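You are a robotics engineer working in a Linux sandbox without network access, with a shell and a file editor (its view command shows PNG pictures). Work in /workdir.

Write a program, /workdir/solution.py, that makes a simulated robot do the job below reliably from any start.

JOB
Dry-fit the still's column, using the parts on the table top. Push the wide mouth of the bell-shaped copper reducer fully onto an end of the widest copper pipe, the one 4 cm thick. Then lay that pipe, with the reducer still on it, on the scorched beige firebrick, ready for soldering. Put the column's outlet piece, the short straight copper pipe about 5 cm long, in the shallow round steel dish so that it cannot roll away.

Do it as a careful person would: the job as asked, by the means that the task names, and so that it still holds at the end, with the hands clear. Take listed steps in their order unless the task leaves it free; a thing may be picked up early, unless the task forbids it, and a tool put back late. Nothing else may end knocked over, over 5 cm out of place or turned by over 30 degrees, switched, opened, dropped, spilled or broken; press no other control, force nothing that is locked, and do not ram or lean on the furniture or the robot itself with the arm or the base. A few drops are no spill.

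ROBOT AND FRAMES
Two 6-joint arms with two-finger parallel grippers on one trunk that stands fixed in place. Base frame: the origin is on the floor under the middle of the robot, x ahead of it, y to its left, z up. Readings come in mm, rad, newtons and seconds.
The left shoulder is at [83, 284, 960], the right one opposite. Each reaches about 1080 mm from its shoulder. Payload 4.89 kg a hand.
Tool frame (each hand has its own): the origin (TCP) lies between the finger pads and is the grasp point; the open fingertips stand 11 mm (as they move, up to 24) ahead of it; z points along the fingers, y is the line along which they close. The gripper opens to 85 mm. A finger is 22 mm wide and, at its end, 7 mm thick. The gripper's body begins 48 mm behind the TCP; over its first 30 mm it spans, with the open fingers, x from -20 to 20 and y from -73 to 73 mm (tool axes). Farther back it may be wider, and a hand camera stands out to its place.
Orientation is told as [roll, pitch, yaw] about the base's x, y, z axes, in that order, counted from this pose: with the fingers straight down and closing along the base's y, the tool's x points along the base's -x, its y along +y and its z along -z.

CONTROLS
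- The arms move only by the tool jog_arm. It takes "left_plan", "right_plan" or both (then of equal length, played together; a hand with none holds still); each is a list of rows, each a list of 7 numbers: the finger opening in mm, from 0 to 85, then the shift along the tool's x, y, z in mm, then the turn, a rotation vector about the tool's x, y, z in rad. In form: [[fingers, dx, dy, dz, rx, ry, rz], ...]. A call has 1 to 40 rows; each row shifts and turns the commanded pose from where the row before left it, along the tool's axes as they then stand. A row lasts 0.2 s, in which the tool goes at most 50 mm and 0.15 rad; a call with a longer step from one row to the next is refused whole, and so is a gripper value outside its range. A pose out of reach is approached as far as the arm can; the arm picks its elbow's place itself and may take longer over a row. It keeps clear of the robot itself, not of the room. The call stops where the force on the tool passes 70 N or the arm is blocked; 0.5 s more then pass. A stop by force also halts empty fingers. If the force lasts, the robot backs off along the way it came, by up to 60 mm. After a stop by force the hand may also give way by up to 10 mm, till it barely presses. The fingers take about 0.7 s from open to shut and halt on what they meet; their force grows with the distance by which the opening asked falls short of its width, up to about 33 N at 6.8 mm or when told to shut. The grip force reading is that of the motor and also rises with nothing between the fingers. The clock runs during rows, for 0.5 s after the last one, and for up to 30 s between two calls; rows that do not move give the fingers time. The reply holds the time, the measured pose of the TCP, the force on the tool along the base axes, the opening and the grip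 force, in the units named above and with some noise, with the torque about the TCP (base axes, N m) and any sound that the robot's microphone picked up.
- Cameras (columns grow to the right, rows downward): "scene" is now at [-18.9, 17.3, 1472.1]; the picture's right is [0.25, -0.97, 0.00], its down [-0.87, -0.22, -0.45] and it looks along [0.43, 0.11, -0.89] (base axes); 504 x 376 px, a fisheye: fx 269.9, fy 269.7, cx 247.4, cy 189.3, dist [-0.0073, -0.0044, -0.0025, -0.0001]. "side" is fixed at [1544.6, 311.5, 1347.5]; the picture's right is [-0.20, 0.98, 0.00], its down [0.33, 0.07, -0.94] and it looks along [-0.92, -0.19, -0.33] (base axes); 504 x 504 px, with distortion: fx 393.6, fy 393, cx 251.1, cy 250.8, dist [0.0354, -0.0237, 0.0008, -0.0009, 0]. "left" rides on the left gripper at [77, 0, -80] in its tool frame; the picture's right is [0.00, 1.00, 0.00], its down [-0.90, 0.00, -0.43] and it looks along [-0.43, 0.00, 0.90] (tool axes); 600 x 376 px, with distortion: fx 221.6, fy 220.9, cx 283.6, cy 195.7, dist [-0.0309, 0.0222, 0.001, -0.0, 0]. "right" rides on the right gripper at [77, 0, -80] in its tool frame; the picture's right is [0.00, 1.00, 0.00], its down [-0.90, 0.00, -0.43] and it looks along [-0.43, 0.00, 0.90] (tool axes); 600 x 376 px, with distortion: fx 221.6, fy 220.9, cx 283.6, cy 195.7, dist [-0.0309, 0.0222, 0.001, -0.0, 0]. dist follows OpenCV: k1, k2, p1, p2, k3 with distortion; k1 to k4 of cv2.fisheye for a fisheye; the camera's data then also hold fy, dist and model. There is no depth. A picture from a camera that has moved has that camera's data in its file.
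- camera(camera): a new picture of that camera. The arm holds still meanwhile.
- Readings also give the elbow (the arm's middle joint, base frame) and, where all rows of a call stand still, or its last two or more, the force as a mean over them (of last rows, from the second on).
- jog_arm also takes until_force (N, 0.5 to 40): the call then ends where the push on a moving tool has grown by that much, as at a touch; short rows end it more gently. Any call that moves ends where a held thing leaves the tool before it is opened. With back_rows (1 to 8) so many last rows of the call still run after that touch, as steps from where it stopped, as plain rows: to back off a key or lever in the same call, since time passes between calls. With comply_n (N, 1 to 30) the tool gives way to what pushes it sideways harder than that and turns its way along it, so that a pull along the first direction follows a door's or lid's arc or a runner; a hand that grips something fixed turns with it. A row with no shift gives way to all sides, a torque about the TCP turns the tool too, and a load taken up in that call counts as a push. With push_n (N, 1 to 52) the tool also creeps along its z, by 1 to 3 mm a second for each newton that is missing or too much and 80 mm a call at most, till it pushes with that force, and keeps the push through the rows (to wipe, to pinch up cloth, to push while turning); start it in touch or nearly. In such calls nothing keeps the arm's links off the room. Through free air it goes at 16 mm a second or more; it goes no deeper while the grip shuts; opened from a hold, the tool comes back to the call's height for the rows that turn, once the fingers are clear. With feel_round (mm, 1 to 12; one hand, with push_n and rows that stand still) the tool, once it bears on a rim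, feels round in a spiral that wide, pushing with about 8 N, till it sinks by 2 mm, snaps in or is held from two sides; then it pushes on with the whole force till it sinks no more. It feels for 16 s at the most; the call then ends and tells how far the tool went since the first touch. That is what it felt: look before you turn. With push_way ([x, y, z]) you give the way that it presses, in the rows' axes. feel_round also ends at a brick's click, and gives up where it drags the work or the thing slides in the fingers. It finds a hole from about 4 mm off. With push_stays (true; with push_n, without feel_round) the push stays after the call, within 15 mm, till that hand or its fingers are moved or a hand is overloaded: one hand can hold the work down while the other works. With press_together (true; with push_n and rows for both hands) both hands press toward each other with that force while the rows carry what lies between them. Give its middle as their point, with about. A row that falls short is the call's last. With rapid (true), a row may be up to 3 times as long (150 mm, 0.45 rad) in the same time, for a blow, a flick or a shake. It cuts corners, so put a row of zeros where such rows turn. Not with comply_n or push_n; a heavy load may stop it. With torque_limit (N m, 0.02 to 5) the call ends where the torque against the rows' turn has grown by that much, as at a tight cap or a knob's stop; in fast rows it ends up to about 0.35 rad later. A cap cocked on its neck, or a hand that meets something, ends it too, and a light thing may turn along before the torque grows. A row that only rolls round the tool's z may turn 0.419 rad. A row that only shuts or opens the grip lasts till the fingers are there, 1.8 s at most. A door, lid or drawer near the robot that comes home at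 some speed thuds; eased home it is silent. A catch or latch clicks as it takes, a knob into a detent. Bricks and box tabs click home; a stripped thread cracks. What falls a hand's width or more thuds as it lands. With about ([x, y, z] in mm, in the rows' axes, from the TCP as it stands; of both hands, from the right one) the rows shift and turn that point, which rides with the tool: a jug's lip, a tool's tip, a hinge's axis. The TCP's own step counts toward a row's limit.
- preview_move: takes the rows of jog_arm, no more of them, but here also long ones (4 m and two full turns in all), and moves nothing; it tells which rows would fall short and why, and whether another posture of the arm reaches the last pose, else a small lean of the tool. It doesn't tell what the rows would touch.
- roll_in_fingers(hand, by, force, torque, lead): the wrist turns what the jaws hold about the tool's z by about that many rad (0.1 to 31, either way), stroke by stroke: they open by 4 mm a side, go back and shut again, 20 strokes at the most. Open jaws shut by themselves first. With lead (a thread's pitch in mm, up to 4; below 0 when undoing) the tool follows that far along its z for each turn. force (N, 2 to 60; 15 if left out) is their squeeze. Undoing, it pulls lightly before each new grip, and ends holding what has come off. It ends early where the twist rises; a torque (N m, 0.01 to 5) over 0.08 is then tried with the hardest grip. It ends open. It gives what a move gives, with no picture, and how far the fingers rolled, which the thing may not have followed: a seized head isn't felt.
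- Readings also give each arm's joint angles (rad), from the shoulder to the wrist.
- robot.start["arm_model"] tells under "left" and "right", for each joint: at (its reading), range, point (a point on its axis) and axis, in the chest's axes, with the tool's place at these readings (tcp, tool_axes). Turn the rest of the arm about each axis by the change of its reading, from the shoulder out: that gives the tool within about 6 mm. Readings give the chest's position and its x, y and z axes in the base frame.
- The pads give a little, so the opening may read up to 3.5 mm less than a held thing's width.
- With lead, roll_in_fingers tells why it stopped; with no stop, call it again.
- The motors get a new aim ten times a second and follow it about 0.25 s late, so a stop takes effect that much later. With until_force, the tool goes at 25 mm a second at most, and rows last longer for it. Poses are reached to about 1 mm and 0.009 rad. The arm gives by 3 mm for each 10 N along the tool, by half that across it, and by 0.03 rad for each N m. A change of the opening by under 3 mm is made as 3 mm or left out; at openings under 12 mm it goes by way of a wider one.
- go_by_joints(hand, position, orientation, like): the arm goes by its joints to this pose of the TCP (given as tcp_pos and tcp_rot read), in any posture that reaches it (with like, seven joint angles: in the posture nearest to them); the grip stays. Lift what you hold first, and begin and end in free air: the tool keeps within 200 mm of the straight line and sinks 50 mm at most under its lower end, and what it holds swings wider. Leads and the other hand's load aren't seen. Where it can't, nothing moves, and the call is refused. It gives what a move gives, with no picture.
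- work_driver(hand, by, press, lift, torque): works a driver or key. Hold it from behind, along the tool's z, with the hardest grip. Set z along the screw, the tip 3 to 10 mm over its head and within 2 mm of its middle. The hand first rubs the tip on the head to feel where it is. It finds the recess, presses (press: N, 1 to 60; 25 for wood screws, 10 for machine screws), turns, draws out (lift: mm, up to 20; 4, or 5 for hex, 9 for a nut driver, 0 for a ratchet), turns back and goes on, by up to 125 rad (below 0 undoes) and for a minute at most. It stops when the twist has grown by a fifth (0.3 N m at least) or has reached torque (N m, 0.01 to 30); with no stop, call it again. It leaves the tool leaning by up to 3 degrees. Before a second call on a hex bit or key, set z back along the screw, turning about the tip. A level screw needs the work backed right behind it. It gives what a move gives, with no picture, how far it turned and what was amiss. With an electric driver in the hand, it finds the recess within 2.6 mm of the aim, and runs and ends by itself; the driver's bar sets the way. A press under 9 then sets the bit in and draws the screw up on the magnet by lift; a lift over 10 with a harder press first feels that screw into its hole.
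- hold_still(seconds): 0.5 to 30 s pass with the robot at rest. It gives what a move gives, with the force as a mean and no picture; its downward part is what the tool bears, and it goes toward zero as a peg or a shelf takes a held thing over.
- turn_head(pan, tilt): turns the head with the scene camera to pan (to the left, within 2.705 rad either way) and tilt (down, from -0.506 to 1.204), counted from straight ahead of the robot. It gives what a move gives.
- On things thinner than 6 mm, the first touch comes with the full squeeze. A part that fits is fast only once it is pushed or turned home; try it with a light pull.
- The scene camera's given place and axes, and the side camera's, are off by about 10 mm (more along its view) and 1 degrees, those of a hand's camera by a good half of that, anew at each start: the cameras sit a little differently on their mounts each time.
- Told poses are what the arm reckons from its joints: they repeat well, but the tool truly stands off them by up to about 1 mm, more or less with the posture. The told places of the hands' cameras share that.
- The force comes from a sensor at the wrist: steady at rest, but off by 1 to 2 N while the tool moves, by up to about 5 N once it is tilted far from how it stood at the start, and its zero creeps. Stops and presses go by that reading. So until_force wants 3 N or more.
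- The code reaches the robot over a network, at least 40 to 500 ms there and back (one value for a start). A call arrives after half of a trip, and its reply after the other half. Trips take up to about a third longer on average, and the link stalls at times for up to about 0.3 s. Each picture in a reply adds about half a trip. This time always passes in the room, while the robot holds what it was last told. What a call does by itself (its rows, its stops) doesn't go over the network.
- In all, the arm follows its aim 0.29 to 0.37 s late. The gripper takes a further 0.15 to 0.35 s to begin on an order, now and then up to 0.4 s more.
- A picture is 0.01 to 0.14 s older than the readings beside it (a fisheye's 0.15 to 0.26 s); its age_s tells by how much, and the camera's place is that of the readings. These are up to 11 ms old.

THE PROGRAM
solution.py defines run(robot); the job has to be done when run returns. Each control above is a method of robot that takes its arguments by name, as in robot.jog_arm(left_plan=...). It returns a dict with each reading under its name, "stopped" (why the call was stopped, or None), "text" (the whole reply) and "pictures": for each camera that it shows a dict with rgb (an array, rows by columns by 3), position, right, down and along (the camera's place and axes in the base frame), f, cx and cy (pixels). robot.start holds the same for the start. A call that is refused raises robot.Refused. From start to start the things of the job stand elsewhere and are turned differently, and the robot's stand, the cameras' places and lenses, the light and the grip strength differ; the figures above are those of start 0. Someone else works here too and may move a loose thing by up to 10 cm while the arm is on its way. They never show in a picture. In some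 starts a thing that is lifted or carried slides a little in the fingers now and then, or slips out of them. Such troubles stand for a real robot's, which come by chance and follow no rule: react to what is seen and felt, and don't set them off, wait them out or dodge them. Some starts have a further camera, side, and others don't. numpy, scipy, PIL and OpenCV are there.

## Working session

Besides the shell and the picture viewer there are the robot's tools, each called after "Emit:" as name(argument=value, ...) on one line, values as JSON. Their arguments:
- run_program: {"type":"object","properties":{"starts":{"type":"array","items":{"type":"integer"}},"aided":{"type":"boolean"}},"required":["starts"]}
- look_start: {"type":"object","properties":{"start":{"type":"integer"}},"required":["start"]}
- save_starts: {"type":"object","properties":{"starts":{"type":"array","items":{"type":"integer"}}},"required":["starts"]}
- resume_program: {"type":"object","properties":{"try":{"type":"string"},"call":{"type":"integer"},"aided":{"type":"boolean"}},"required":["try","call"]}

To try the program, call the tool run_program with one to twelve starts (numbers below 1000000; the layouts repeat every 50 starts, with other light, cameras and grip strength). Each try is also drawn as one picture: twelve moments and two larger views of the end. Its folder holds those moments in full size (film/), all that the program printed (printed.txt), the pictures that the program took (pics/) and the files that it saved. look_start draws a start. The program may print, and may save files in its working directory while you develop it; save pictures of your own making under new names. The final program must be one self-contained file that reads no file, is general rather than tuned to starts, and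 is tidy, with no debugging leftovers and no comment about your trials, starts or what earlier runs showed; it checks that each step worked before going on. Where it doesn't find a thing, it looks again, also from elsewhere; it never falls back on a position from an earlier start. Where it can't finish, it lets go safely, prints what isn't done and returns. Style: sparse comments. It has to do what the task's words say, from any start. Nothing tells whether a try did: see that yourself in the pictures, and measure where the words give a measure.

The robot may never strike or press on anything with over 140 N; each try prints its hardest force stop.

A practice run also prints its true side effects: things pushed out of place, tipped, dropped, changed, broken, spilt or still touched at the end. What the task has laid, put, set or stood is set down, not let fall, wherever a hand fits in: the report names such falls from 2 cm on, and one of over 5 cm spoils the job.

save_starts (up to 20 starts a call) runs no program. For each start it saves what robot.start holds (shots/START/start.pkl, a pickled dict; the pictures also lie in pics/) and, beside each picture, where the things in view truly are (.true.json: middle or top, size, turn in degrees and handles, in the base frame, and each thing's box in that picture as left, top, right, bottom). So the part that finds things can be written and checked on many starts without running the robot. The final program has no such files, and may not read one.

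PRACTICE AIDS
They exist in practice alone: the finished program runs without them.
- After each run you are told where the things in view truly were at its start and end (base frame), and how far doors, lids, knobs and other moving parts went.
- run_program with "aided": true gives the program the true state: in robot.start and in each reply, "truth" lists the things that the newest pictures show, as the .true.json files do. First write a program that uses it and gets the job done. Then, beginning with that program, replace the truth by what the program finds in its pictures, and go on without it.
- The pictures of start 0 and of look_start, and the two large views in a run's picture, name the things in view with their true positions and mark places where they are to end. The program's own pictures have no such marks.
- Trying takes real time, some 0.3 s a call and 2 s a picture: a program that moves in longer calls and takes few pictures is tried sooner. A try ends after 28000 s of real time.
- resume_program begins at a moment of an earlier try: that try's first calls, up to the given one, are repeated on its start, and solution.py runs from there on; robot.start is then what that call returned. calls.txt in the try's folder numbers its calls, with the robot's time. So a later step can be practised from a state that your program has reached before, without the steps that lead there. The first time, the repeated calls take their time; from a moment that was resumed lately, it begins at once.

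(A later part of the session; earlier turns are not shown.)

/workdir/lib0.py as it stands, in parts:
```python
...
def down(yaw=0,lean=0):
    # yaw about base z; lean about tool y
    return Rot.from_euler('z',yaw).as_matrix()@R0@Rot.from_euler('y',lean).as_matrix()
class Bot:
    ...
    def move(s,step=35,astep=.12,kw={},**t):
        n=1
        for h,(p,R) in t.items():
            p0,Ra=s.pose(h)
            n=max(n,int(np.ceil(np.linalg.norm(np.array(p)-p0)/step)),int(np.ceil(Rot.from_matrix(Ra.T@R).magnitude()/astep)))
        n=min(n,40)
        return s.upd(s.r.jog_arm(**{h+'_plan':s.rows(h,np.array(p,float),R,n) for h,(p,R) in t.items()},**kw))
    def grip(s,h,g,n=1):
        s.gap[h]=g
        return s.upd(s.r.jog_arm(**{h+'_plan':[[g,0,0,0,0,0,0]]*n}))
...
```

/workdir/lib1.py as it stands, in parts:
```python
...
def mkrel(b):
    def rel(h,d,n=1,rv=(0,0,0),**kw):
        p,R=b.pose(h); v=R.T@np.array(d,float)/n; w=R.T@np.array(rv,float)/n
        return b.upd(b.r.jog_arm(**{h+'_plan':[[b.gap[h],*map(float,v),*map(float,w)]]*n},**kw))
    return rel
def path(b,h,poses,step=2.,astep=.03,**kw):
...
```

```bash
cd /workdir
cat > ex8.py <<'E'
Z=np.array([0,0,1.])
def unit(v): v=np.array(v,float); return v/np.linalg.norm(v)
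class Rec(Bot):
    def shot(s,c,tag=''):
        p=Bot.shot(s,c)
        s.log.append(dict(cam=c,tag=tag,pic=p,st={k:v for k,v in s.st.items() if k not in('pictures','text','arm_model')}))
        for t in s.st['truth']:
            if 'centre' in t: s.known[t['name']]=t
        return p
    def upd(s,r):
        if r.get('stopped'): print('   stopped:',r['stopped'][:110])
        for l in r['text'].split('\n'):
            if l.startswith('heard'): print('  ',l,r['time'])
        return Bot.upd(s,r)
    def go(s,step=35,kw={},**t):
        r=s.move(step=step,kw=kw,**t)
        return r
    def settle(s,h): s.upd(s.r.jog_arm(**{h+'_plan':[[s.gap[h],0,0,0,0,0,0]]}))
def tr(b,n):
    t=b.known[n]; y=np.radians(t['yaw']-90); k=np.radians(t['tilt'])
    return np.array(t['centre'],float),np.array([np.cos(y)*np.sin(k),np.sin(y)*np.sin(k),-np.cos(k)])
W,Q,S,D,B='wide copper pipe','copper reducer coupling','short copper pipe','steel parts dish','firebrick'
def st(b,tag,h,n):
    c,a=tr(b,n); p,R=b.pose(h)
    print(tag,b.st['time'],'inhand',np.round(R.T@(c-p),1),np.round(R.T@a,2),'gap',b.st[h+'_finger_gap'],'gf',b.st[h+'_gripper_force'],'F',b.st[h+'_wrist_force'])
def run(robot):
    b=Rec(robot); b.known={}
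    try: job(b,robot)
    except Exception as e:
        import traceback; traceback.print_exc()
    pickle.dump(dict(log=b.log,start=robot.start),open('rec.pkl','wb'))
    print('\n'*3+'.'*1500)
def job(b,robot):
    rel=mkrel(b)
    for x,yl,yr in[(560,450,-150),(560,150,-450),(770,150,-450),(770,450,-150)]:
        b.go(left=([x,yl,1080],down(0)),right=([x,yr,1080],down(0))); b.shot('left','survey'); b.shot('right','survey')
    b.go(right=([600,-330,1080],down(0)))
    first={n:tr(b,n)[0] for n in(W,Q,S,D,B)}
    def moved(tag):
        for n in first:
            if np.linalg.norm(tr(b,n)[0]-first[n])>6 and n not in taken: print('MOVED',tag,n,first[n],b.known[n]['centre'],b.known[n]['yaw'],b.st['time']); first[n]=tr(b,n)[0]
    taken=[]
    def approach(h,n,aim,looks):
        for k in range(3):
            c0=tr(b,n)[0]; g,R=aim()
            for off in looks:
                b.go(**{h:(g+R@off,R)}); b.shot(h,'look '+n); moved('look')
            if np.linalg.norm(tr(b,n)[0]-c0)>4: continue
            g,R=aim()
            b.go(step=15,**{h:(g,R)}); b.shot(h,'at '+n); moved('at')
            if np.linalg.norm(tr(b,n)[0]-c0)>4: b.go(**{h:(g+[0,0,80],R)}); continue
            b.grip(h,0); b.shot(h,'grip '+n); st(b,'grip',h,n); taken.append(n); return g,R
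    def aimQ():
        c,m=tr(b,Q); return c+17*m,down(np.arctan2(-m[1],-m[0]),.17)
    b.gap['left']=62
    g,R=approach('left',Q,aimQ,[[-20,45,-90],[-20,-45,-90],[0,0,-55]])
    b.go(step=15,left=(g+[0,0,45],R)); b.shot('left','held '+Q); st(b,'lift','left',Q)
    b.go(left=([680,200,975],down(np.pi/2,-.17))); b.shot('left','held '+Q); st(b,'away','left',Q)
    def aimW():
        c,u=tr(b,W); u=u*np.sign(u[0]); return c+14*u+[0,0,6],down(np.arctan2(u[1],u[0]),-.26)
    b.gap['right']=66
    g,R=approach('right',W,aimW,[[0,70,-150],[60,-70,-150],[0,0,-60]])
    b.go(step=15,right=(g+[0,0,45],R)); b.shot('right','held '+W); st(b,'lift','right',W)
    b.go(step=25,right=([680,-150,965],down(np.pi/2,-.26))); b.shot('right','held '+W); st(b,'posed','right',W)
    for attempt in range(3):
        def ends():
            c,u=tr(b,W); u=u*np.sign(u[1]); cq,m=tr(b,Q); p,R=b.pose('left')
            return c+154.5*u,u,R.T@(cq+34*m-p),R.T@m,R
        E,u,oL,mL,R=ends()
        Ra=Rot.align_vectors([-u],[R@mL])[0].as_matrix()@R
        for off in([45,50,10],[-45,50,10],[0,50,0]):
            b.go(left=(E+off-Ra@oL,Ra)); b.settle('left'); b.shot('left','joint')
        st(b,'joint','left',Q); st(b,'joint','right',W)
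        E,u,oL,mL,R=ends()
        Ra=Rot.align_vectors([-u],[R@mL])[0].as_matrix()@R
        h=unit(np.cross(u,Z)); T=np.radians(18)
        def pose(th,d,e):
            K=Rot.from_rotvec(np.cross(-u,h)*th).as_matrix(); M=E-20.65*h-K@u*d+(20.65-e)*(K@h)
            return M-K@Ra@oL,K@Ra
        def push(shift,turn,n,still,F):
            p,R=b.pose('left'); v=R.T@shift/n; w=R.T@turn/n
            rows=[[0,*map(float,v),*map(float,w)]]*n+[[0]*7]*still
            r=b.upd(robot.jog_arm(left_plan=rows,push_n=F,push_way=[float(x) for x in R.T@-u],about=[float(x) for x in oL]))
            p,R=b.pose('left'); d=(E-p-R@oL)@u; print('  push',round(d,1),r['left_wrist_force'],r['right_wrist_force']); return d
        path(b,'left',[pose(T,-10,6),pose(T,-1,6)],step=8,astep=.1)
        push(0*h,0*h,1,6,4); push(10*h,0*h,14,4,4); d=push(-3*h,-np.cross(-u,h)*T,16,6,5)
        if d>8: break
        rel('left',u*20,3)
    b.shot('left','in')
    for F in(10,16,20,23,26):
        push(0*h,0*h,1,9,F); b.shot('left','pushed'); st(b,f'F{F}','left',Q); st(b,'   ','right',W); dist=np.linalg.norm(tr(b,Q)[0]-tr(b,W)[0]); print('   dist',round(dist,1))
        if snapped[0]: break
    F=np.array(b.st['left_wrist_force'])@u
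    rel('left',u*F*.62,3)
    b.grip('left',70); b.shot('left','released')
    rel('left',[0,30,60],3); b.shot('left','assembly'); rel('left',[50,30,50],3); b.shot('left','assembly'); st(b,'free','right',W)
    b.go(left=([700,250,1080],down(0)))
    p,R=b.pose('right'); cb=tr(b,B)[0]
    b.go(step=25,right=([cb[0]+90,cb[1]+20,975],R)); b.shot('right','brick'); moved('brick'); cb=tr(b,B)[0]
    b.go(step=25,right=([cb[0],cb[1]+20,970],R)); b.shot('right','brick'); moved('brick'); st(b,'over','right',W)
    rel('right',[0,0,-40],20,until_force=4); b.shot('right','down'); st(b,'down','right',W)
    b.grip('right',66); b.shot('right','released'); rel('right',[0,0,70],4); b.shot('right','laid')
    b.go(right=([cb[0]+20,cb[1]+40,1100],down(0))); b.shot('right','laid')
    def aimS():
        c,u=tr(b,S); u=u*np.sign(u[1]); return c+[0,0,18.5],down(np.arctan2(u[1],u[0]),0)
    b.gap['left']=36
    g,R=approach('left',S,aimS,[[-20,45,-70],[-20,-45,-70],[0,0,-35]])
    b.go(step=15,left=(g+[0,0,50],R)); b.shot('left','held '+S); st(b,'lift','left',S)
    cd=tr(b,D)[0]
    b.go(left=([cd[0]+40,cd[1]-40,975],R)); b.shot('left','dish'); moved('dish'); cd=tr(b,D)[0]
    b.go(left=([cd[0],cd[1],972],R)); b.shot('left','dish'); moved('dish'); st(b,'over','left',S)
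    rel('left',[0,0,-40],4); rel('left',[0,0,-25],12,until_force=4); b.shot('left','down'); st(b,'down','left',S)
    b.grip('left',36); rel('left',[0,0,110],4); b.shot('left','put')
    b.upd(robot.hold_still(seconds=5)); b.shot('right','laid'); print(b.known[W],b.known[Q],b.known[S])
snapped=[False]
_u=Rec.upd
def _upd(s,r):
    if 'snap' in r['text']: snapped[0]=True
    return _u(s,r)
Rec.upd=_upd
E
cat lib0.py lib1.py ex8.py > solution.py
```

```text
(no output)
```

Emit:
run_program(starts=[1], aided=true)

```text
start 1: the program ran to its end; ended at 158 s after 107 calls; force stops 0; side effects: none; picture: runs/010_start1/film.png
truly, at the start (base frame, mm): wide copper pipe middle [703.0, -63.0, 911.0], turned -94.0 degrees; firebrick top [600.0, -430.0, 922.0], turned 90.0 degrees; short copper pipe middle [864.0, 180.0, 898.0], turned -5.0 degrees; steel parts dish middle [575.0, 410.0, 912.0], turned 91.0 degrees; first bend of the large copper sheet middle [728.0, -200.0, 890.0], turned to -0.0 degrees (shut 0.0, open 45.0); firebrick middle [600.0, -430.0, 906.0], turned 90.0 degrees; second bend of the large copper sheet middle [728.0, -143.0, 890.0], turned to -0.0 degrees (shut 0.0, open 45.0); third bend of the large copper sheet middle [728.0, -86.0, 890.0], turned to 0.0 degrees (shut 0.0, open 45.0); fourth bend of the large copper sheet middle [728.0, -29.0, 890.0], turned to -0.0 degrees (shut 0.0, open 45.0); medium copper pipe middle [626.0, 192.0, 901.0], turned -23.0 degrees; copper reducer coupling middle [774.0, 14.0, 911.0], turned -109.0 degrees; fifth bend of the large copper sheet middle [728.0, 27.0, 890.0], turned to -0.0 degrees (shut 0.0, open 45.0); 29 cm thin copper pipe middle [688.0, 154.0, 898.0], turned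 -22.0 degrees; eighth bend of the large copper sheet middle [728.0, 254.0, 890.0], turned to -0.0 degrees (shut 0.0, open 45.0); ninth bend of the large copper sheet middle [728.0, 311.0, 890.0], turned to -0.0 degrees (shut 0.0, open 45.0); seventh bend of the large copper sheet middle [728.0, 197.0, 890.0], turned to 0.0 degrees (shut 0.0, open 45.0)
truly, at the end (base frame, mm): wide copper pipe middle [600.0, -424.0, 942.0], turned 0.0 degrees; firebrick top [600.0, -430.0, 922.0], turned 90.0 degrees; short copper pipe middle [575.0, 409.0, 912.0], turned -5.0 degrees; steel parts dish middle [575.0, 410.0, 912.0], turned 91.0 degrees; firebrick middle [600.0, -430.0, 906.0], turned 90.0 degrees; copper reducer coupling middle [600.0, -263.0, 942.0], turned 0.0 degrees; copper tee middle [729.0, 411.0, 909.0], turned -39.0 degrees; eleventh bend of the large copper sheet middle [728.0, 424.0, 890.0], turned to -0.0 degrees (shut 0.0, open 45.0); tenth bend of the large copper sheet middle [728.0, 368.0, 890.0], turned to -0.0 degrees (shut 0.0, open 45.0); copper tee middle [752.0, 392.0, 902.0], turned -35.0 degrees; twelfth bend of the large copper sheet middle [728.0, 481.0, 890.0], turned to -0.0 degrees (shut 0.0, open 45.0); ninth bend of the large copper sheet middle [728.0, 311.0, 890.0], turned to -0.0 degrees (shut 0.0, open 45.0); flat copper ring middle [558.0, 626.0, 890.0], turned 90.0 degrees; medium copper pipe middle [626.0, 192.0, 902.0], turned -23.0 degrees; eighth bend of the large copper sheet middle [728.0, 254.0, 890.0], turned to -0.0 degrees (shut 0.0, open 45.0); right-angle copper elbow middle [819.0, 419.0, 900.0], turned 28.0 degrees
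truly, parts that move: first bend of the large copper sheet turns from 0 (shut) to 45 (open) degrees: -0 at the start, -0 to -0 on the way, -0 at the end; second bend of the large copper sheet turns from 0 (shut) to 45 (open) degrees: -0 at the start, -0 to -0 on the way, -0 at the end; third bend of the large copper sheet turns from 0 (shut) to 45 (open) degrees: 0 at the start, 0 to 0 on the way, 0 at the end; fourth bend of the large copper sheet turns from 0 (shut) to 45 (open) degrees: -0 at the start, -0 to -0 on the way, -0 at the end; fifth bend of the large copper sheet turns from 0 (shut) to 45 (open) degrees: -0 at the start, -0 to -0 on the way, -0 at the end; eighth bend of the large copper sheet turns from 0 (shut) to 45 (open) degrees: -0 at the start, -0 to -0 on the way, -0 at the end; ninth bend of the large copper sheet turns from 0 (shut) to 45 (open) degrees: -0 at the start, -0 to -0 on the way, -0 at the end; seventh bend of the large copper sheet turns from 0 (shut) to 45 (open) degrees: 0 at the start, 0 to 0 on the way, 0 at the end
6.2  0.4  2.8] [ 0.97  0.   -0.25] gap 40.5 gf 34.7 F [0.6, 1.2, -1.7]
grip 137.3 inhand [-0.2  0.4 19.1] [ 1. -0. -0.] gap 15.2 gf 34.9 F [-0.4, 0.3, 0.4]
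lift 139.5 inhand [ 0.3  0.2 18.4] [ 1.    0.01 -0.  ] gap 15.2 gf 35.2 F [-0.4, 0.0, -0.2]
over 144.3 inhand [ 0.7  0.  18.9] [ 1.   -0.01  0.  ] gap 15.2 gf 34.9 F [-0.3, 0.4, 0.0]
   stopped: stopped in row 3 (left hand): the force on the tool changed by as much as was asked; the commanded pose now li
down 148.0 inhand [ 0.7  0.6 18.8] [ 1.   -0.01  0.  ] gap 15.2 gf 34.7 F [0.2, 0.4, 1.2]
{'name': 'wide copper pipe', 'centre': [600.0, -424.0, 942.0], 'size': [41.0, 41.0, 309.0], 'yaw': 0.0, 'tilt': 90, 'foot_top_z': [922.0, 963.0]} {'name': 'copper reducer coupling', 'centre': [600.0, -263.0, 942.0], 'size': [44.0, 44.0, 68.0], 'yaw': 0.0, 'tilt': 90, 'foot_top_z': [920.0, 965.0]} {'name': 'short copper pipe', 'centre': [575.0, 409.0, 912.0], 'size': [15.0, 15.0, 46.0], 'yaw': -5.0, 'tilt': 90, 'foot_top_z': [905.0, 920.0]}



............................................................................................................................................................................................................................................................................................................................................................................................................................................................................................................................................................................................................................................................................................................................................................................................................................................................................................................................................................................................................................................................................................................................................................................................................................................................................................................................................................................................................................................................................................................................................................
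```

```bash
cd /workdir; d=$(ls -d runs/* | tail -1); ls $d; cut -c1-200 $d/printed.txt
```

```text
calls.txt
film
film.png
pics
printed.txt
rec.pkl
solution.py
grip 31.3 inhand [-16.5   1.3   2.9] [ 0.98 -0.   -0.18] gap 43.9 gf 34.6 F [-0.4, -0.1, 0.3]
lift 33.4 inhand [-17.4   0.9   3.4] [ 0.98 -0.   -0.18] gap 43.9 gf 34.5 F [-0.1, -0.1, -1.2]
away 38.1 inhand [-18.1  -0.2   3.2] [ 0.99 -0.   -0.17] gap 43.9 gf 34.7 F [0.3, -1.2, -0.4]
grip 51.4 inhand [15.5 -0.3  2.4] [ 0.97 -0.   -0.26] gap 40.5 gf 34.8 F [-0.2, -0.7, 0.2]
lift 53.4 inhand [15.1  0.2  2.2] [ 0.97 -0.   -0.26] gap 40.5 gf 34.6 F [1.0, -0.2, -5.4]
posed 57.5 inhand [15.8 -0.2  2.8] [ 0.97 -0.   -0.26] gap 40.5 gf 34.5 F [-0.3, 0.9, -4.4]
joint 67.0 inhand [-18.1   0.    3.2] [ 0.99 -0.   -0.17] gap 43.9 gf 34.5 F [0.0, -1.3, -0.4]
joint 67.0 inhand [15.5  0.2  1.8] [ 0.97 -0.   -0.26] gap 40.5 gf 34.9 F [0.6, 0.6, -4.3]
  push 2.3 [0.1, 2.8, -0.8] [0.3, -2.7, -4.2]
  push 3.8 [-3.8, 3.2, 0.5] [4.0, -3.7, -5.1]
  push 16.2 [3.8, 0.3, -0.3] [-3.2, -0.4, -4.4]
  push 29.1 [3.6, 8.6, 0.0] [-3.6, -9.0, -5.1]
F10 85.2 inhand [-17.6  -0.9   3.8] [ 0.98  0.   -0.17] gap 43.9 gf 34.3 F [3.6, 8.6, 0.0]
    85.2 inhand [16.  -0.5  2.5] [ 0.97  0.01 -0.25] gap 40.5 gf 34.9 F [-3.6, -9.0, -5.1]
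   dist 162.0
  push 31.7 [3.3, 15.2, -0.2] [-3.3, -15.0, -5.0]
F16 88.6 inhand [-18.2  -0.2   3.8] [ 0.98  0.   -0.18] gap 43.9 gf 33.6 F [3.3, 15.2, -0.2]
    88.6 inhand [16.1  0.2  2.6] [ 0.97  0.   -0.25] gap 40.5 gf 35.0 F [-3.3, -15.0, -5.0]
   dist 162.0
  push 33.2 [3.8, 19.0, -0.1] [-3.5, -18.8, -5.0]
F20 91.9 inhand [-17.7  -0.6   3.6] [ 0.98  0.01 -0.18] gap 43.9 gf 34.7 F [3.8, 19.0, -0.1]
    91.9 inhand [15.5  0.1  2.9] [ 0.97  0.01 -0.25] gap 40.5 gf 34.8 F [-3.5, -18.8, -5.0]
   dist 161.0
   heard: snap 95.2
  push 35.5 [3.8, 22.1, -1.6] [-3.3, -23.0, -3.9]
F23 95.2 inhand [-18.   -1.    3.9] [ 0.98  0.01 -0.18] gap 43.9 gf 34.2 F [3.8, 22.1, -1.6]
    95.2 inhand [16.4 -0.6  2.5] [ 0.97  0.01 -0.25] gap 40.5 gf 35.2 F [-3.3, -23.0, -3.9]
   dist 161.0
free 103.7 inhand [16.2  0.2  2.5] [ 0.97 -0.   -0.26] gap 40.5 gf 35.2 F [0.6, 0.2, -5.5]
over 113.1 inhand [15.3  0.1  2.6] [ 0.97 -0.   -0.26] gap 40.5 gf 34.7 F [0.7, 0.1, -5.3]
   stopped: stopped in row 14 (right hand): the force on the tool changed by as much as was asked; the commanded pose now 
down 117.1 inhand [16.2  0.4  2.8] [ 0.97  0.   -0.25] gap 40.5 gf 34.7 F [0.6, 1.2, -1.7]
grip 137.3 inhand [-0.2  0.4 19.1] [ 1. -0. -0.] gap 15.2 gf 34.9 F [-0.4, 0.3, 0.4]
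lift 139.5 inhand [ 0.3  0.2 18.4] [ 1.    0.01 -0.  ] gap 15.2 gf 35.2 F [-0.4, 0.0, -0.2]
over 144.3 inhand [ 0.7  0.  18.9] [ 1.   -0.01  0.  ] gap 15.2 gf 34.9 F [-0.3, 0.4, 0.0]
   stopped: stopped in row 3 (left hand): the force on the tool changed by as much as was asked; the commanded pose now li
down 148.0 inhand [ 0.7  0.6 18.8] [ 1.   -0.01  0.  ] gap 15.2 gf 34.7 F [0.2, 0.4, 1.2]
{'name': 'wide copper pipe', 'centre': [600.0, -424.0, 942.0], 'size': [41.0, 41.0, 309.0], 'yaw': 0.0, 'tilt': 90, 'foot_top_z': [922.0, 963.0]} {'name': 'copper reducer coupling', 'centre': [600.0, 



........................................................................................................................................................................................................
```

```bash
cd /workdir && ls && cat lib0.py lib1.py ex8.py
```

```text
ex1.py
ex2.py
ex3.py
ex4.py
ex5.py
ex6.py
ex7.py
ex8.py
lib0.py
lib1.py
mont.py
pics
pp.py
runs
shots
solution.py
start0
tmp
import numpy as np, pickle
from scipy.spatial.transform import Rotation as Rot
R0=np.diag([-1.,1,-1])
def rpy2R(r): return Rot.from_euler('xyz',r).as_matrix()@R0
def down(yaw=0,lean=0):
    # yaw about base z; lean about tool y
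    return Rot.from_euler('z',yaw).as_matrix()@R0@Rot.from_euler('y',lean).as_matrix()
class Bot:
    def __init__(s,robot):
        s.r=robot; s.st=dict(robot.start); s.gap={h:s.st[h+'_finger_gap'] if s.st[h+'_gripper_force']<3 else 0 for h in('left','right')}; s.log=[]
        for h in s.gap: s.gap[h]=min(85,s.gap[h])
    def upd(s,r):
        s.st.update(r); return r
    def pose(s,h): return np.array(s.st[h+'_tcp_pos'],float), rpy2R(s.st[h+'_tcp_rot'])
    def rows(s,h,p,R,n):
        p0,Ra=s.pose(h); rv=Rot.from_matrix(Ra.T@R).as_rotvec(); out=[]
        for i in range(n):
            Ri=Ra@Rot.from_rotvec(rv*i/n).as_matrix()
            out.append([float(s.gap[h]),*map(float,Ri.T@(p-p0)/n),*map(float,rv/n)])
        return out
    def move(s,step=35,astep=.12,kw={},**t):
        n=1
        for h,(p,R) in t.items():
            p0,Ra=s.pose(h)
            n=max(n,int(np.ceil(np.linalg.norm(np.array(p)-p0)/step)),int(np.ceil(Rot.from_matrix(Ra.T@R).magnitude()/astep)))
        n=min(n,40)
        return s.upd(s.r.jog_arm(**{h+'_plan':s.rows(h,np.array(p,float),R,n) for h,(p,R) in t.items()},**kw))
    def grip(s,h,g,n=1):
        s.gap[h]=g
        return s.upd(s.r.jog_arm(**{h+'_plan':[[g,0,0,0,0,0,0]]*n}))
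    def shot(s,c):
        r=s.upd(s.r.camera(camera=c)); return r['pictures'][c]
    def truth(s,name):
        for t in s.st['truth']:
            if t['name']==name and 'centre' in t: return t
def frame(a,up):
    a=a/np.linalg.norm(a); y=np.cross(up,a); y/=np.linalg.norm(y); return np.c_[a,y,np.cross(a,y)]
def show(b,tag,r):
    o=f"{tag}: t={r['time']} stop={r['stopped']}"
    for h in('left','right'):
        o+=f"\n   {h} p={r[h+'_tcp_pos']} r={r[h+'_tcp_rot']} F={r[h+'_wrist_force']} T={r[h+'_ft_torque']} gap={r[h+'_finger_gap']} gf={r[h+'_gripper_force']}"
    for n in('wide copper pipe','copper reducer coupling'):
        t=b.truth(n)
        if t: o+=f"\n   {n[:12]} {t['centre']} {t['yaw']} {t['tilt']}"
    ex=[l for l in r['text'].split('\n') if not l.startswith(('left','right','time','chest','head'))]
    print(o,ex)
def mkrel(b):
    def rel(h,d,n=1,rv=(0,0,0),**kw):
        p,R=b.pose(h); v=R.T@np.array(d,float)/n; w=R.T@np.array(rv,float)/n
        return b.upd(b.r.jog_arm(**{h+'_plan':[[b.gap[h],*map(float,v),*map(float,w)]]*n},**kw))
    return rel
def path(b,h,poses,step=2.,astep=.03,**kw):
    p0,Ra=b.pose(h); rows=[]
    for p,R in poses:
        rv=Rot.from_matrix(Ra.T@R).as_rotvec(); n=max(1,int(np.ceil(np.linalg.norm(p-p0)/step)),int(np.ceil(np.linalg.norm(rv)/astep)))
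        for i in range(n):
            Ri=Ra@Rot.from_rotvec(rv*i/n).as_matrix()
            rows.append([float(b.gap[h]),*map(float,Ri.T@(p-p0)/n),*map(float,rv/n)])
        p0,Ra=p,R
    return b.upd(b.r.jog_arm(**{h+'_plan':rows},**kw))
Z=np.array([0,0,1.])
def unit(v): v=np.array(v,float); return v/np.linalg.norm(v)
class Rec(Bot):
    def shot(s,c,tag=''):
        p=Bot.shot(s,c)
        s.log.append(dict(cam=c,tag=tag,pic=p,st={k:v for k,v in s.st.items() if k not in('pictures','text','arm_model')}))
        for t in s.st['truth']:
            if 'centre' in t: s.known[t['name']]=t
        return p
    def upd(s,r):
        if r.get('stopped'): print('   stopped:',r['stopped'][:110])
        for l in r['text'].split('\n'):
            if l.startswith('heard'): print('  ',l,r['time'])
        return Bot.upd(s,r)
    def go(s,step=35,kw={},**t):
        r=s.move(step=step,kw=kw,**t)
        return r
    def settle(s,h): s.upd(s.r.jog_arm(**{h+'_plan':[[s.gap[h],0,0,0,0,0,0]]}))
def tr(b,n):
    t=b.known[n]; y=np.radians(t['yaw']-90); k=np.radians(t['tilt'])
    return np.array(t['centre'],float),np.array([np.cos(y)*np.sin(k),np.sin(y)*np.sin(k),-np.cos(k)])
W,Q,S,D,B='wide copper pipe','copper reducer coupling','short copper pipe','steel parts dish','firebrick'
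def st(b,tag,h,n):
    c,a=tr(b,n); p,R=b.pose(h)
    print(tag,b.st['time'],'inhand',np.round(R.T@(c-p),1),np.round(R.T@a,2),'gap',b.st[h+'_finger_gap'],'gf',b.st[h+'_gripper_force'],'F',b.st[h+'_wrist_force'])
def run(robot):
    b=Rec(robot); b.known={}
    try: job(b,robot)
    except Exception as e:
        import traceback; traceback.print_exc()
    pickle.dump(dict(log=b.log,start=robot.start),open('rec.pkl','wb'))
    print('\n'*3+'.'*1500)
def job(b,robot):
    rel=mkrel(b)
    for x,yl,yr in[(560,450,-150),(560,150,-450),(770,150,-450),(770,450,-150)]:
        b.go(left=([x,yl,1080],down(0)),right=([x,yr,1080],down(0))); b.shot('left','survey'); b.shot('right','survey')
    b.go(right=([600,-330,1080],down(0)))
    first={n:tr(b,n)[0] for n in(W,Q,S,D,B)}
    def moved(tag):
        for n in first:
            if np.linalg.norm(tr(b,n)[0]-first[n])>6 and n not in taken: print('MOVED',tag,n,first[n],b.known[n]['centre'],b.known[n]['yaw'],b.st['time']); first[n]=tr(b,n)[0]
    taken=[]
    def approach(h,n,aim,looks):
        for k in range(3):
            c0=tr(b,n)[0]; g,R=aim()
            for off in looks:
                b.go(**{h:(g+R@off,R)}); b.shot(h,'look '+n); moved('look')
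            if np.linalg.norm(tr(b,n)[0]-c0)>4: continue
            g,R=aim()
            b.go(step=15,**{h:(g,R)}); b.shot(h,'at '+n); moved('at')
            if np.linalg.norm(tr(b,n)[0]-c0)>4: b.go(**{h:(g+[0,0,80],R)}); continue
            b.grip(h,0); b.shot(h,'grip '+n); st(b,'grip',h,n); taken.append(n); return g,R
    def aimQ():
        c,m=tr(b,Q); return c+17*m,down(np.arctan2(-m[1],-m[0]),.17)
    b.gap['left']=62
    g,R=approach('left',Q,aimQ,[[-20,45,-90],[-20,-45,-90],[0,0,-55]])
    b.go(step=15,left=(g+[0,0,45],R)); b.shot('left','held '+Q); st(b,'lift','left',Q)
    b.go(left=([680,200,975],down(np.pi/2,-.17))); b.shot('left','held '+Q); st(b,'away','left',Q)
    def aimW():
        c,u=tr(b,W); u=u*np.sign(u[0]); return c+14*u+[0,0,6],down(np.arctan2(u[1],u[0]),-.26)
    b.gap['right']=66
    g,R=approach('right',W,aimW,[[0,70,-150],[60,-70,-150],[0,0,-60]])
    b.go(step=15,right=(g+[0,0,45],R)); b.shot('right','held '+W); st(b,'lift','right',W)
    b.go(step=25,right=([680,-150,965],down(np.pi/2,-.26))); b.shot('right','held '+W); st(b,'posed','right',W)
    for attempt in range(3):
        def ends():
            c,u=tr(b,W); u=u*np.sign(u[1]); cq,m=tr(b,Q); p,R=b.pose('left')
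            return c+154.5*u,u,R.T@(cq+34*m-p),R.T@m,R
        E,u,oL,mL,R=ends()
        Ra=Rot.align_vectors([-u],[R@mL])[0].as_matrix()@R
        for off in([45,50,10],[-45,50,10],[0,50,0]):
            b.go(left=(E+off-Ra@oL,Ra)); b.settle('left'); b.shot('left','joint')
        st(b,'joint','left',Q); st(b,'joint','right',W)
        E,u,oL,mL,R=ends()
        Ra=Rot.align_vectors([-u],[R@mL])[0].as_matrix()@R
        h=unit(np.cross(u,Z)); T=np.radians(18)
        def pose(th,d,e):
            K=Rot.from_rotvec(np.cross(-u,h)*th).as_matrix(); M=E-20.65*h-K@u*d+(20.65-e)*(K@h)
            return M-K@Ra@oL,K@Ra
        def push(shift,turn,n,still,F):
            p,R=b.pose('left'); v=R.T@shift/n; w=R.T@turn/n
            rows=[[0,*map(float,v),*map(float,w)]]*n+[[0]*7]*still
            r=b.upd(robot.jog_arm(left_plan=rows,push_n=F,push_way=[float(x) for x in R.T@-u],about=[float(x) for x in oL]))
            p,R=b.pose('left'); d=(E-p-R@oL)@u; print('  push',round(d,1),r['left_wrist_force'],r['right_wrist_force']); return d
        path(b,'left',[pose(T,-10,6),pose(T,-1,6)],step=8,astep=.1)
        push(0*h,0*h,1,6,4); push(10*h,0*h,14,4,4); d=push(-3*h,-np.cross(-u,h)*T,16,6,5)
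        if d>8: break
        rel('left',u*20,3)
    b.shot('left','in')
    for F in(10,16,20,23,26):
        push(0*h,0*h,1,9,F); b.shot('left','pushed'); st(b,f'F{F}','left',Q); st(b,'   ','right',W); dist=np.linalg.norm(tr(b,Q)[0]-tr(b,W)[0]); print('   dist',round(dist,1))
        if snapped[0]: break
    F=np.array(b.st['left_wrist_force'])@u
    rel('left',u*F*.62,3)
    b.grip('left',70); b.shot('left','released')
    rel('left',[0,30,60],3); b.shot('left','assembly'); rel('left',[50,30,50],3); b.shot('left','assembly'); st(b,'free','right',W)
    b.go(left=([700,250,1080],down(0)))
    p,R=b.pose('right'); cb=tr(b,B)[0]
    b.go(step=25,right=([cb[0]+90,cb[1]+20,975],R)); b.shot('right','brick'); moved('brick'); cb=tr(b,B)[0]
    b.go(step=25,right=([cb[0],cb[1]+20,970],R)); b.shot('right','brick'); moved('brick'); st(b,'over','right',W)
    rel('right',[0,0,-40],20,until_force=4); b.shot('right','down'); st(b,'down','right',W)
    b.grip('right',66); b.shot('right','released'); rel('right',[0,0,70],4); b.shot('right','laid')
    b.go(right=([cb[0]+20,cb[1]+40,1100],down(0))); b.shot('right','laid')
    def aimS():
        c,u=tr(b,S); u=u*np.sign(u[1]); return c+[0,0,18.5],down(np.arctan2(u[1],u[0]),0)
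    b.gap['left']=36
    g,R=approach('left',S,aimS,[[-20,45,-70],[-20,-45,-70],[0,0,-35]])
    b.go(step=15,left=(g+[0,0,50],R)); b.shot('left','held '+S); st(b,'lift','left',S)
    cd=tr(b,D)[0]
    b.go(left=([cd[0]+40,cd[1]-40,975],R)); b.shot('left','dish'); moved('dish'); cd=tr(b,D)[0]
    b.go(left=([cd[0],cd[1],972],R)); b.shot('left','dish'); moved('dish'); st(b,'over','left',S)
    rel('left',[0,0,-40],4); rel('left',[0,0,-25],12,until_force=4); b.shot('left','down'); st(b,'down','left',S)
    b.grip('left',36); rel('left',[0,0,110],4); b.shot('left','put')
    b.upd(robot.hold_still(seconds=5)); b.shot('right','laid'); print(b.known[W],b.known[Q],b.known[S])
snapped=[False]
_u=Rec.upd
def _upd(s,r):
    if 'snap' in r['text']: snapped[0]=True
    return _u(s,r)
Rec.upd=_upd
```

```bash
cd /workdir && ls runs runs/010_start1 runs/010_start1/pics | head -120; cat mont.py pp.py; cat shots/0/pics/*scene*.true.json | head -c 5000
```

```text
runs:
003_start2
004_start2
005_start2
006_start2
007_start2
008_start2
009_start2
010_start1

runs/010_start1:
calls.txt
film
film.png
pics
printed.txt
rec.pkl
solution.py

runs/010_start1/pics:
000_left.json
000_left.png
000_right.json
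000_right.png
000_scene.json
000_scene.png
000_side.json
000_side.png
002_left.json
002_left.png
003_right.json
003_right.png
006_left.json
006_left.png
007_right.json
007_right.png
009_left.json
009_left.png
010_right.json
010_right.png
013_left.json
013_left.png
014_right.json
014_right.png
018_left.json
018_left.png
020_left.json
020_left.png
022_left.json
022_left.png
025_left.json
025_left.png
027_left.json
027_left.png
029_left.json
029_left.png
032_left.json
032_left.png
034_right.json
034_right.png
037_right.json
037_right.png
039_right.json
039_right.png
041_right.json
041_right.png
044_right.json
044_right.png
046_right.json
046_right.png
049_right.json
049_right.png
052_left.json
052_left.png
056_left.json
056_left.png
059_left.json
059_left.png
067_left.json
067_left.png
069_left.json
069_left.png
072_left.json
072_left.png
074_left.json
074_left.png
077_left.json
077_left.png
080_left.json
080_left.png
083_left.json
083_left.png
085_left.json
085_left.png
089_right.json
089_right.png
091_right.json
091_right.png
094_right.json
094_right.png
096_right.json
096_right.png
098_right.json
098_right.png
101_right.json
101_right.png
103_left.json
103_left.png
105_left.json
105_left.png
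108_left.json
108_left.png
110_left.json
110_left.png
112_left.json
112_left.png
114_left.json
114_left.png
117_left.json
117_left.png
import sys, cv2, numpy as np
def mont(paths, out, cols=2, s=1.0, labels=None):
    ims=[cv2.imread(p) if isinstance(p,str) else p for p in paths]
    ims=[cv2.resize(i,None,fx=s,fy=s,interpolation=cv2.INTER_CUBIC) if s!=1 else i.copy() for i in ims]
    if labels:
        for i,l in zip(ims,labels): cv2.putText(i,str(l),(4,16),0,0.55,(0,255,255),1,cv2.LINE_AA)
    h=max(i.shape[0] for i in ims); w=max(i.shape[1] for i in ims)
    rows=(len(ims)+cols-1)//cols
    M=np.zeros((rows*h,cols*w,3),np.uint8)
    for k,i in enumerate(ims):
        M[k//cols*h:k//cols*h+i.shape[0],k%cols*w:k%cols*w+i.shape[1]]=i
    cv2.imwrite(out,M)
if __name__=='__main__':
    mont(sys.argv[4:],sys.argv[1],int(sys.argv[2]),float(sys.argv[3]),labels=[p[-28:] for p in sys.argv[4:]])
import sys,re
t=open(sys.argv[1]+'/printed.txt').read()
for blk in re.split(r'\n(?!   (?:left|right|wide|copper))',t):
    L=blk.split('\n')
    if len(L)<3: print(blk[:200]); continue
    f=lambda l:' '.join(re.findall(r'(?:F)=\[[^\]]*\]',l)).replace(', ',',')
    print((re.sub(r't=.*','',L[0])[:140]+' | L '+f(L[1])+' | '+' '.join(x.strip()[12:].replace(', ',',').replace('[]','') for x in L[3:])).replace('stop=None','').replace('.0,',',').replace('.0]',']')[:130])
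{"time_s": 0.0, "things": [{"name": "wide copper pipe", "centre": [703.0, 38.0, 911.0], "size": [41.0, 41.0, 309.0], "yaw": -94.0, "tilt": 90, "foot_top_z": [891.0, 931.0], "box": [275, 48, 313, 114]}, {"name": "firebrick", "top": [600.0, -330.0, 922.0], "size": [216.0, 108.0], "yaw": 90.0}, {"name": "short copper pipe", "centre": [864.0, 280.0, 898.0], "size": [15.0, 15.0, 46.0], "yaw": -5.0, "tilt": 90, "foot_top_z": [891.0, 906.0], "box": [231, 41, 244, 48]}, {"name": "steel parts dish", "centre": [595.0, 541.0, 912.0], "size": [150.0, 146.0, 42.0], "yaw": 83.0, "tilt": 0, "foot_top_z": [891.0, 933.0], "box": [119, 56, 163, 92]}, {"name": "medium copper pipe", "centre": [626.0, 292.0, 901.0], "size": [21.0, 21.0, 175.0], "yaw": -23.0, "tilt": 90, "foot_top_z": [891.0, 912.0], "box": [190, 66, 235, 95]}, {"name": "29 cm thin copper pipe", "centre": [688.0, 254.0, 898.0], "size": [15.0, 15.0, 294.0], "yaw": -22.0, "tilt": 90, "foot_top_z": [891.0, 906.0], "box": [195, 54, 267, 92]}, {"name": "eighth bend of the large copper sheet", "centre": [727.0, 354.0, 890.0], "moves": "turns", "axis": [1.0, 0.0, 0.0], "pivot": [729.0, 326.0, 890.0], "now": -0.0, "shut_open": [0.0, 45.0], "box": [173, 33, 232, 105]}, {"name": "ninth bend of the large copper sheet", "centre": [727.0, 411.0, 890.0], "moves": "turns", "axis": [1.0, 0.0, 0.0], "pivot": [729.0, 383.0, 890.0], "now": -0.0, "shut_open": [0.0, 45.0], "box": [157, 32, 220, 103]}, {"name": "seventh bend of the large copper sheet", "centre": [727.0, 298.0, 890.0], "moves": "turns", "axis": [1.0, 0.0, 0.0], "pivot": [729.0, 269.0, 890.0], "now": 0.0, "shut_open": [0.0, 45.0], "box": [190, 35, 246, 108]}, {"name": "tenth bend of the large copper sheet", "centre": [727.0, 468.0, 890.0], "moves": "turns", "axis": [1.0, 0.0, 0.0],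 "pivot": [729.0, 439.0, 890.0], "now": -0.0, "shut_open": [0.0, 45.0], "box": [142, 30, 206, 101]}, {"name": "copper tee", "centre": [726.0, 513.0, 909.0], "size": [39.0, 25.0, 58.0], "yaw": -40.0, "tilt": 93, "foot_top_z": [884.0, 933.0], "box": [159, 49, 172, 63]}, {"name": "copper tee", "centre": [752.0, 492.0, 902.0], "size": [39.0, 25.0, 58.0], "yaw": -35.0, "tilt": 93, "foot_top_z": [886.0, 918.0], "box": [168, 48, 181, 60]}, {"name": "large copper sheet", "centre": [727.0, 241.0, 890.0], "size": [57.0, 441.0, 1.0], "yaw": 90.0, "tilt": 0, "foot_top_z": [890.0, 891.0], "box": [207, 37, 260, 112]}, {"name": "eleventh bend of the large copper sheet", "centre": [727.0, 525.0, 890.0], "moves": "turns", "axis": [1.0, 0.0, 0.0], "pivot": [729.0, 496.0, 890.0], "now": -0.0, "shut_open": [0.0, 45.0], "box": [129, 30, 194, 99]}, {"name": "sixth bend of the large copper sheet", "centre": [728.0, 184.0, 890.0], "moves": "turns", "axis": [-1.0, 0.0, 0.0], "pivot": [729.0, 213.0, 890.0], "now": 0.0, "shut_open": [0.0, 45.0], "box": [224, 39, 275, 115]}, {"name": "shallow copper elbow", "centre": [817.0, 433.0, 900.0], "size": [29.0, 18.0, 39.0], "yaw": -158.0, "tilt": 90, "foot_top_z": [891.0, 909.0], "box": [190, 43, 202, 49]}]}
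```

```bash
cd /workdir && sed -i "/print('\\\\n'\*3/d" ex8.py && grep -n "1500" ex8.py; cat lib0.py lib1.py ex8.py > solution.py; du -sh runs/010_start1; df -h /workdir | tail -1
```

```text
57M	runs/010_start1
/dev/vda        252G  1.7G   80G   2% /
```

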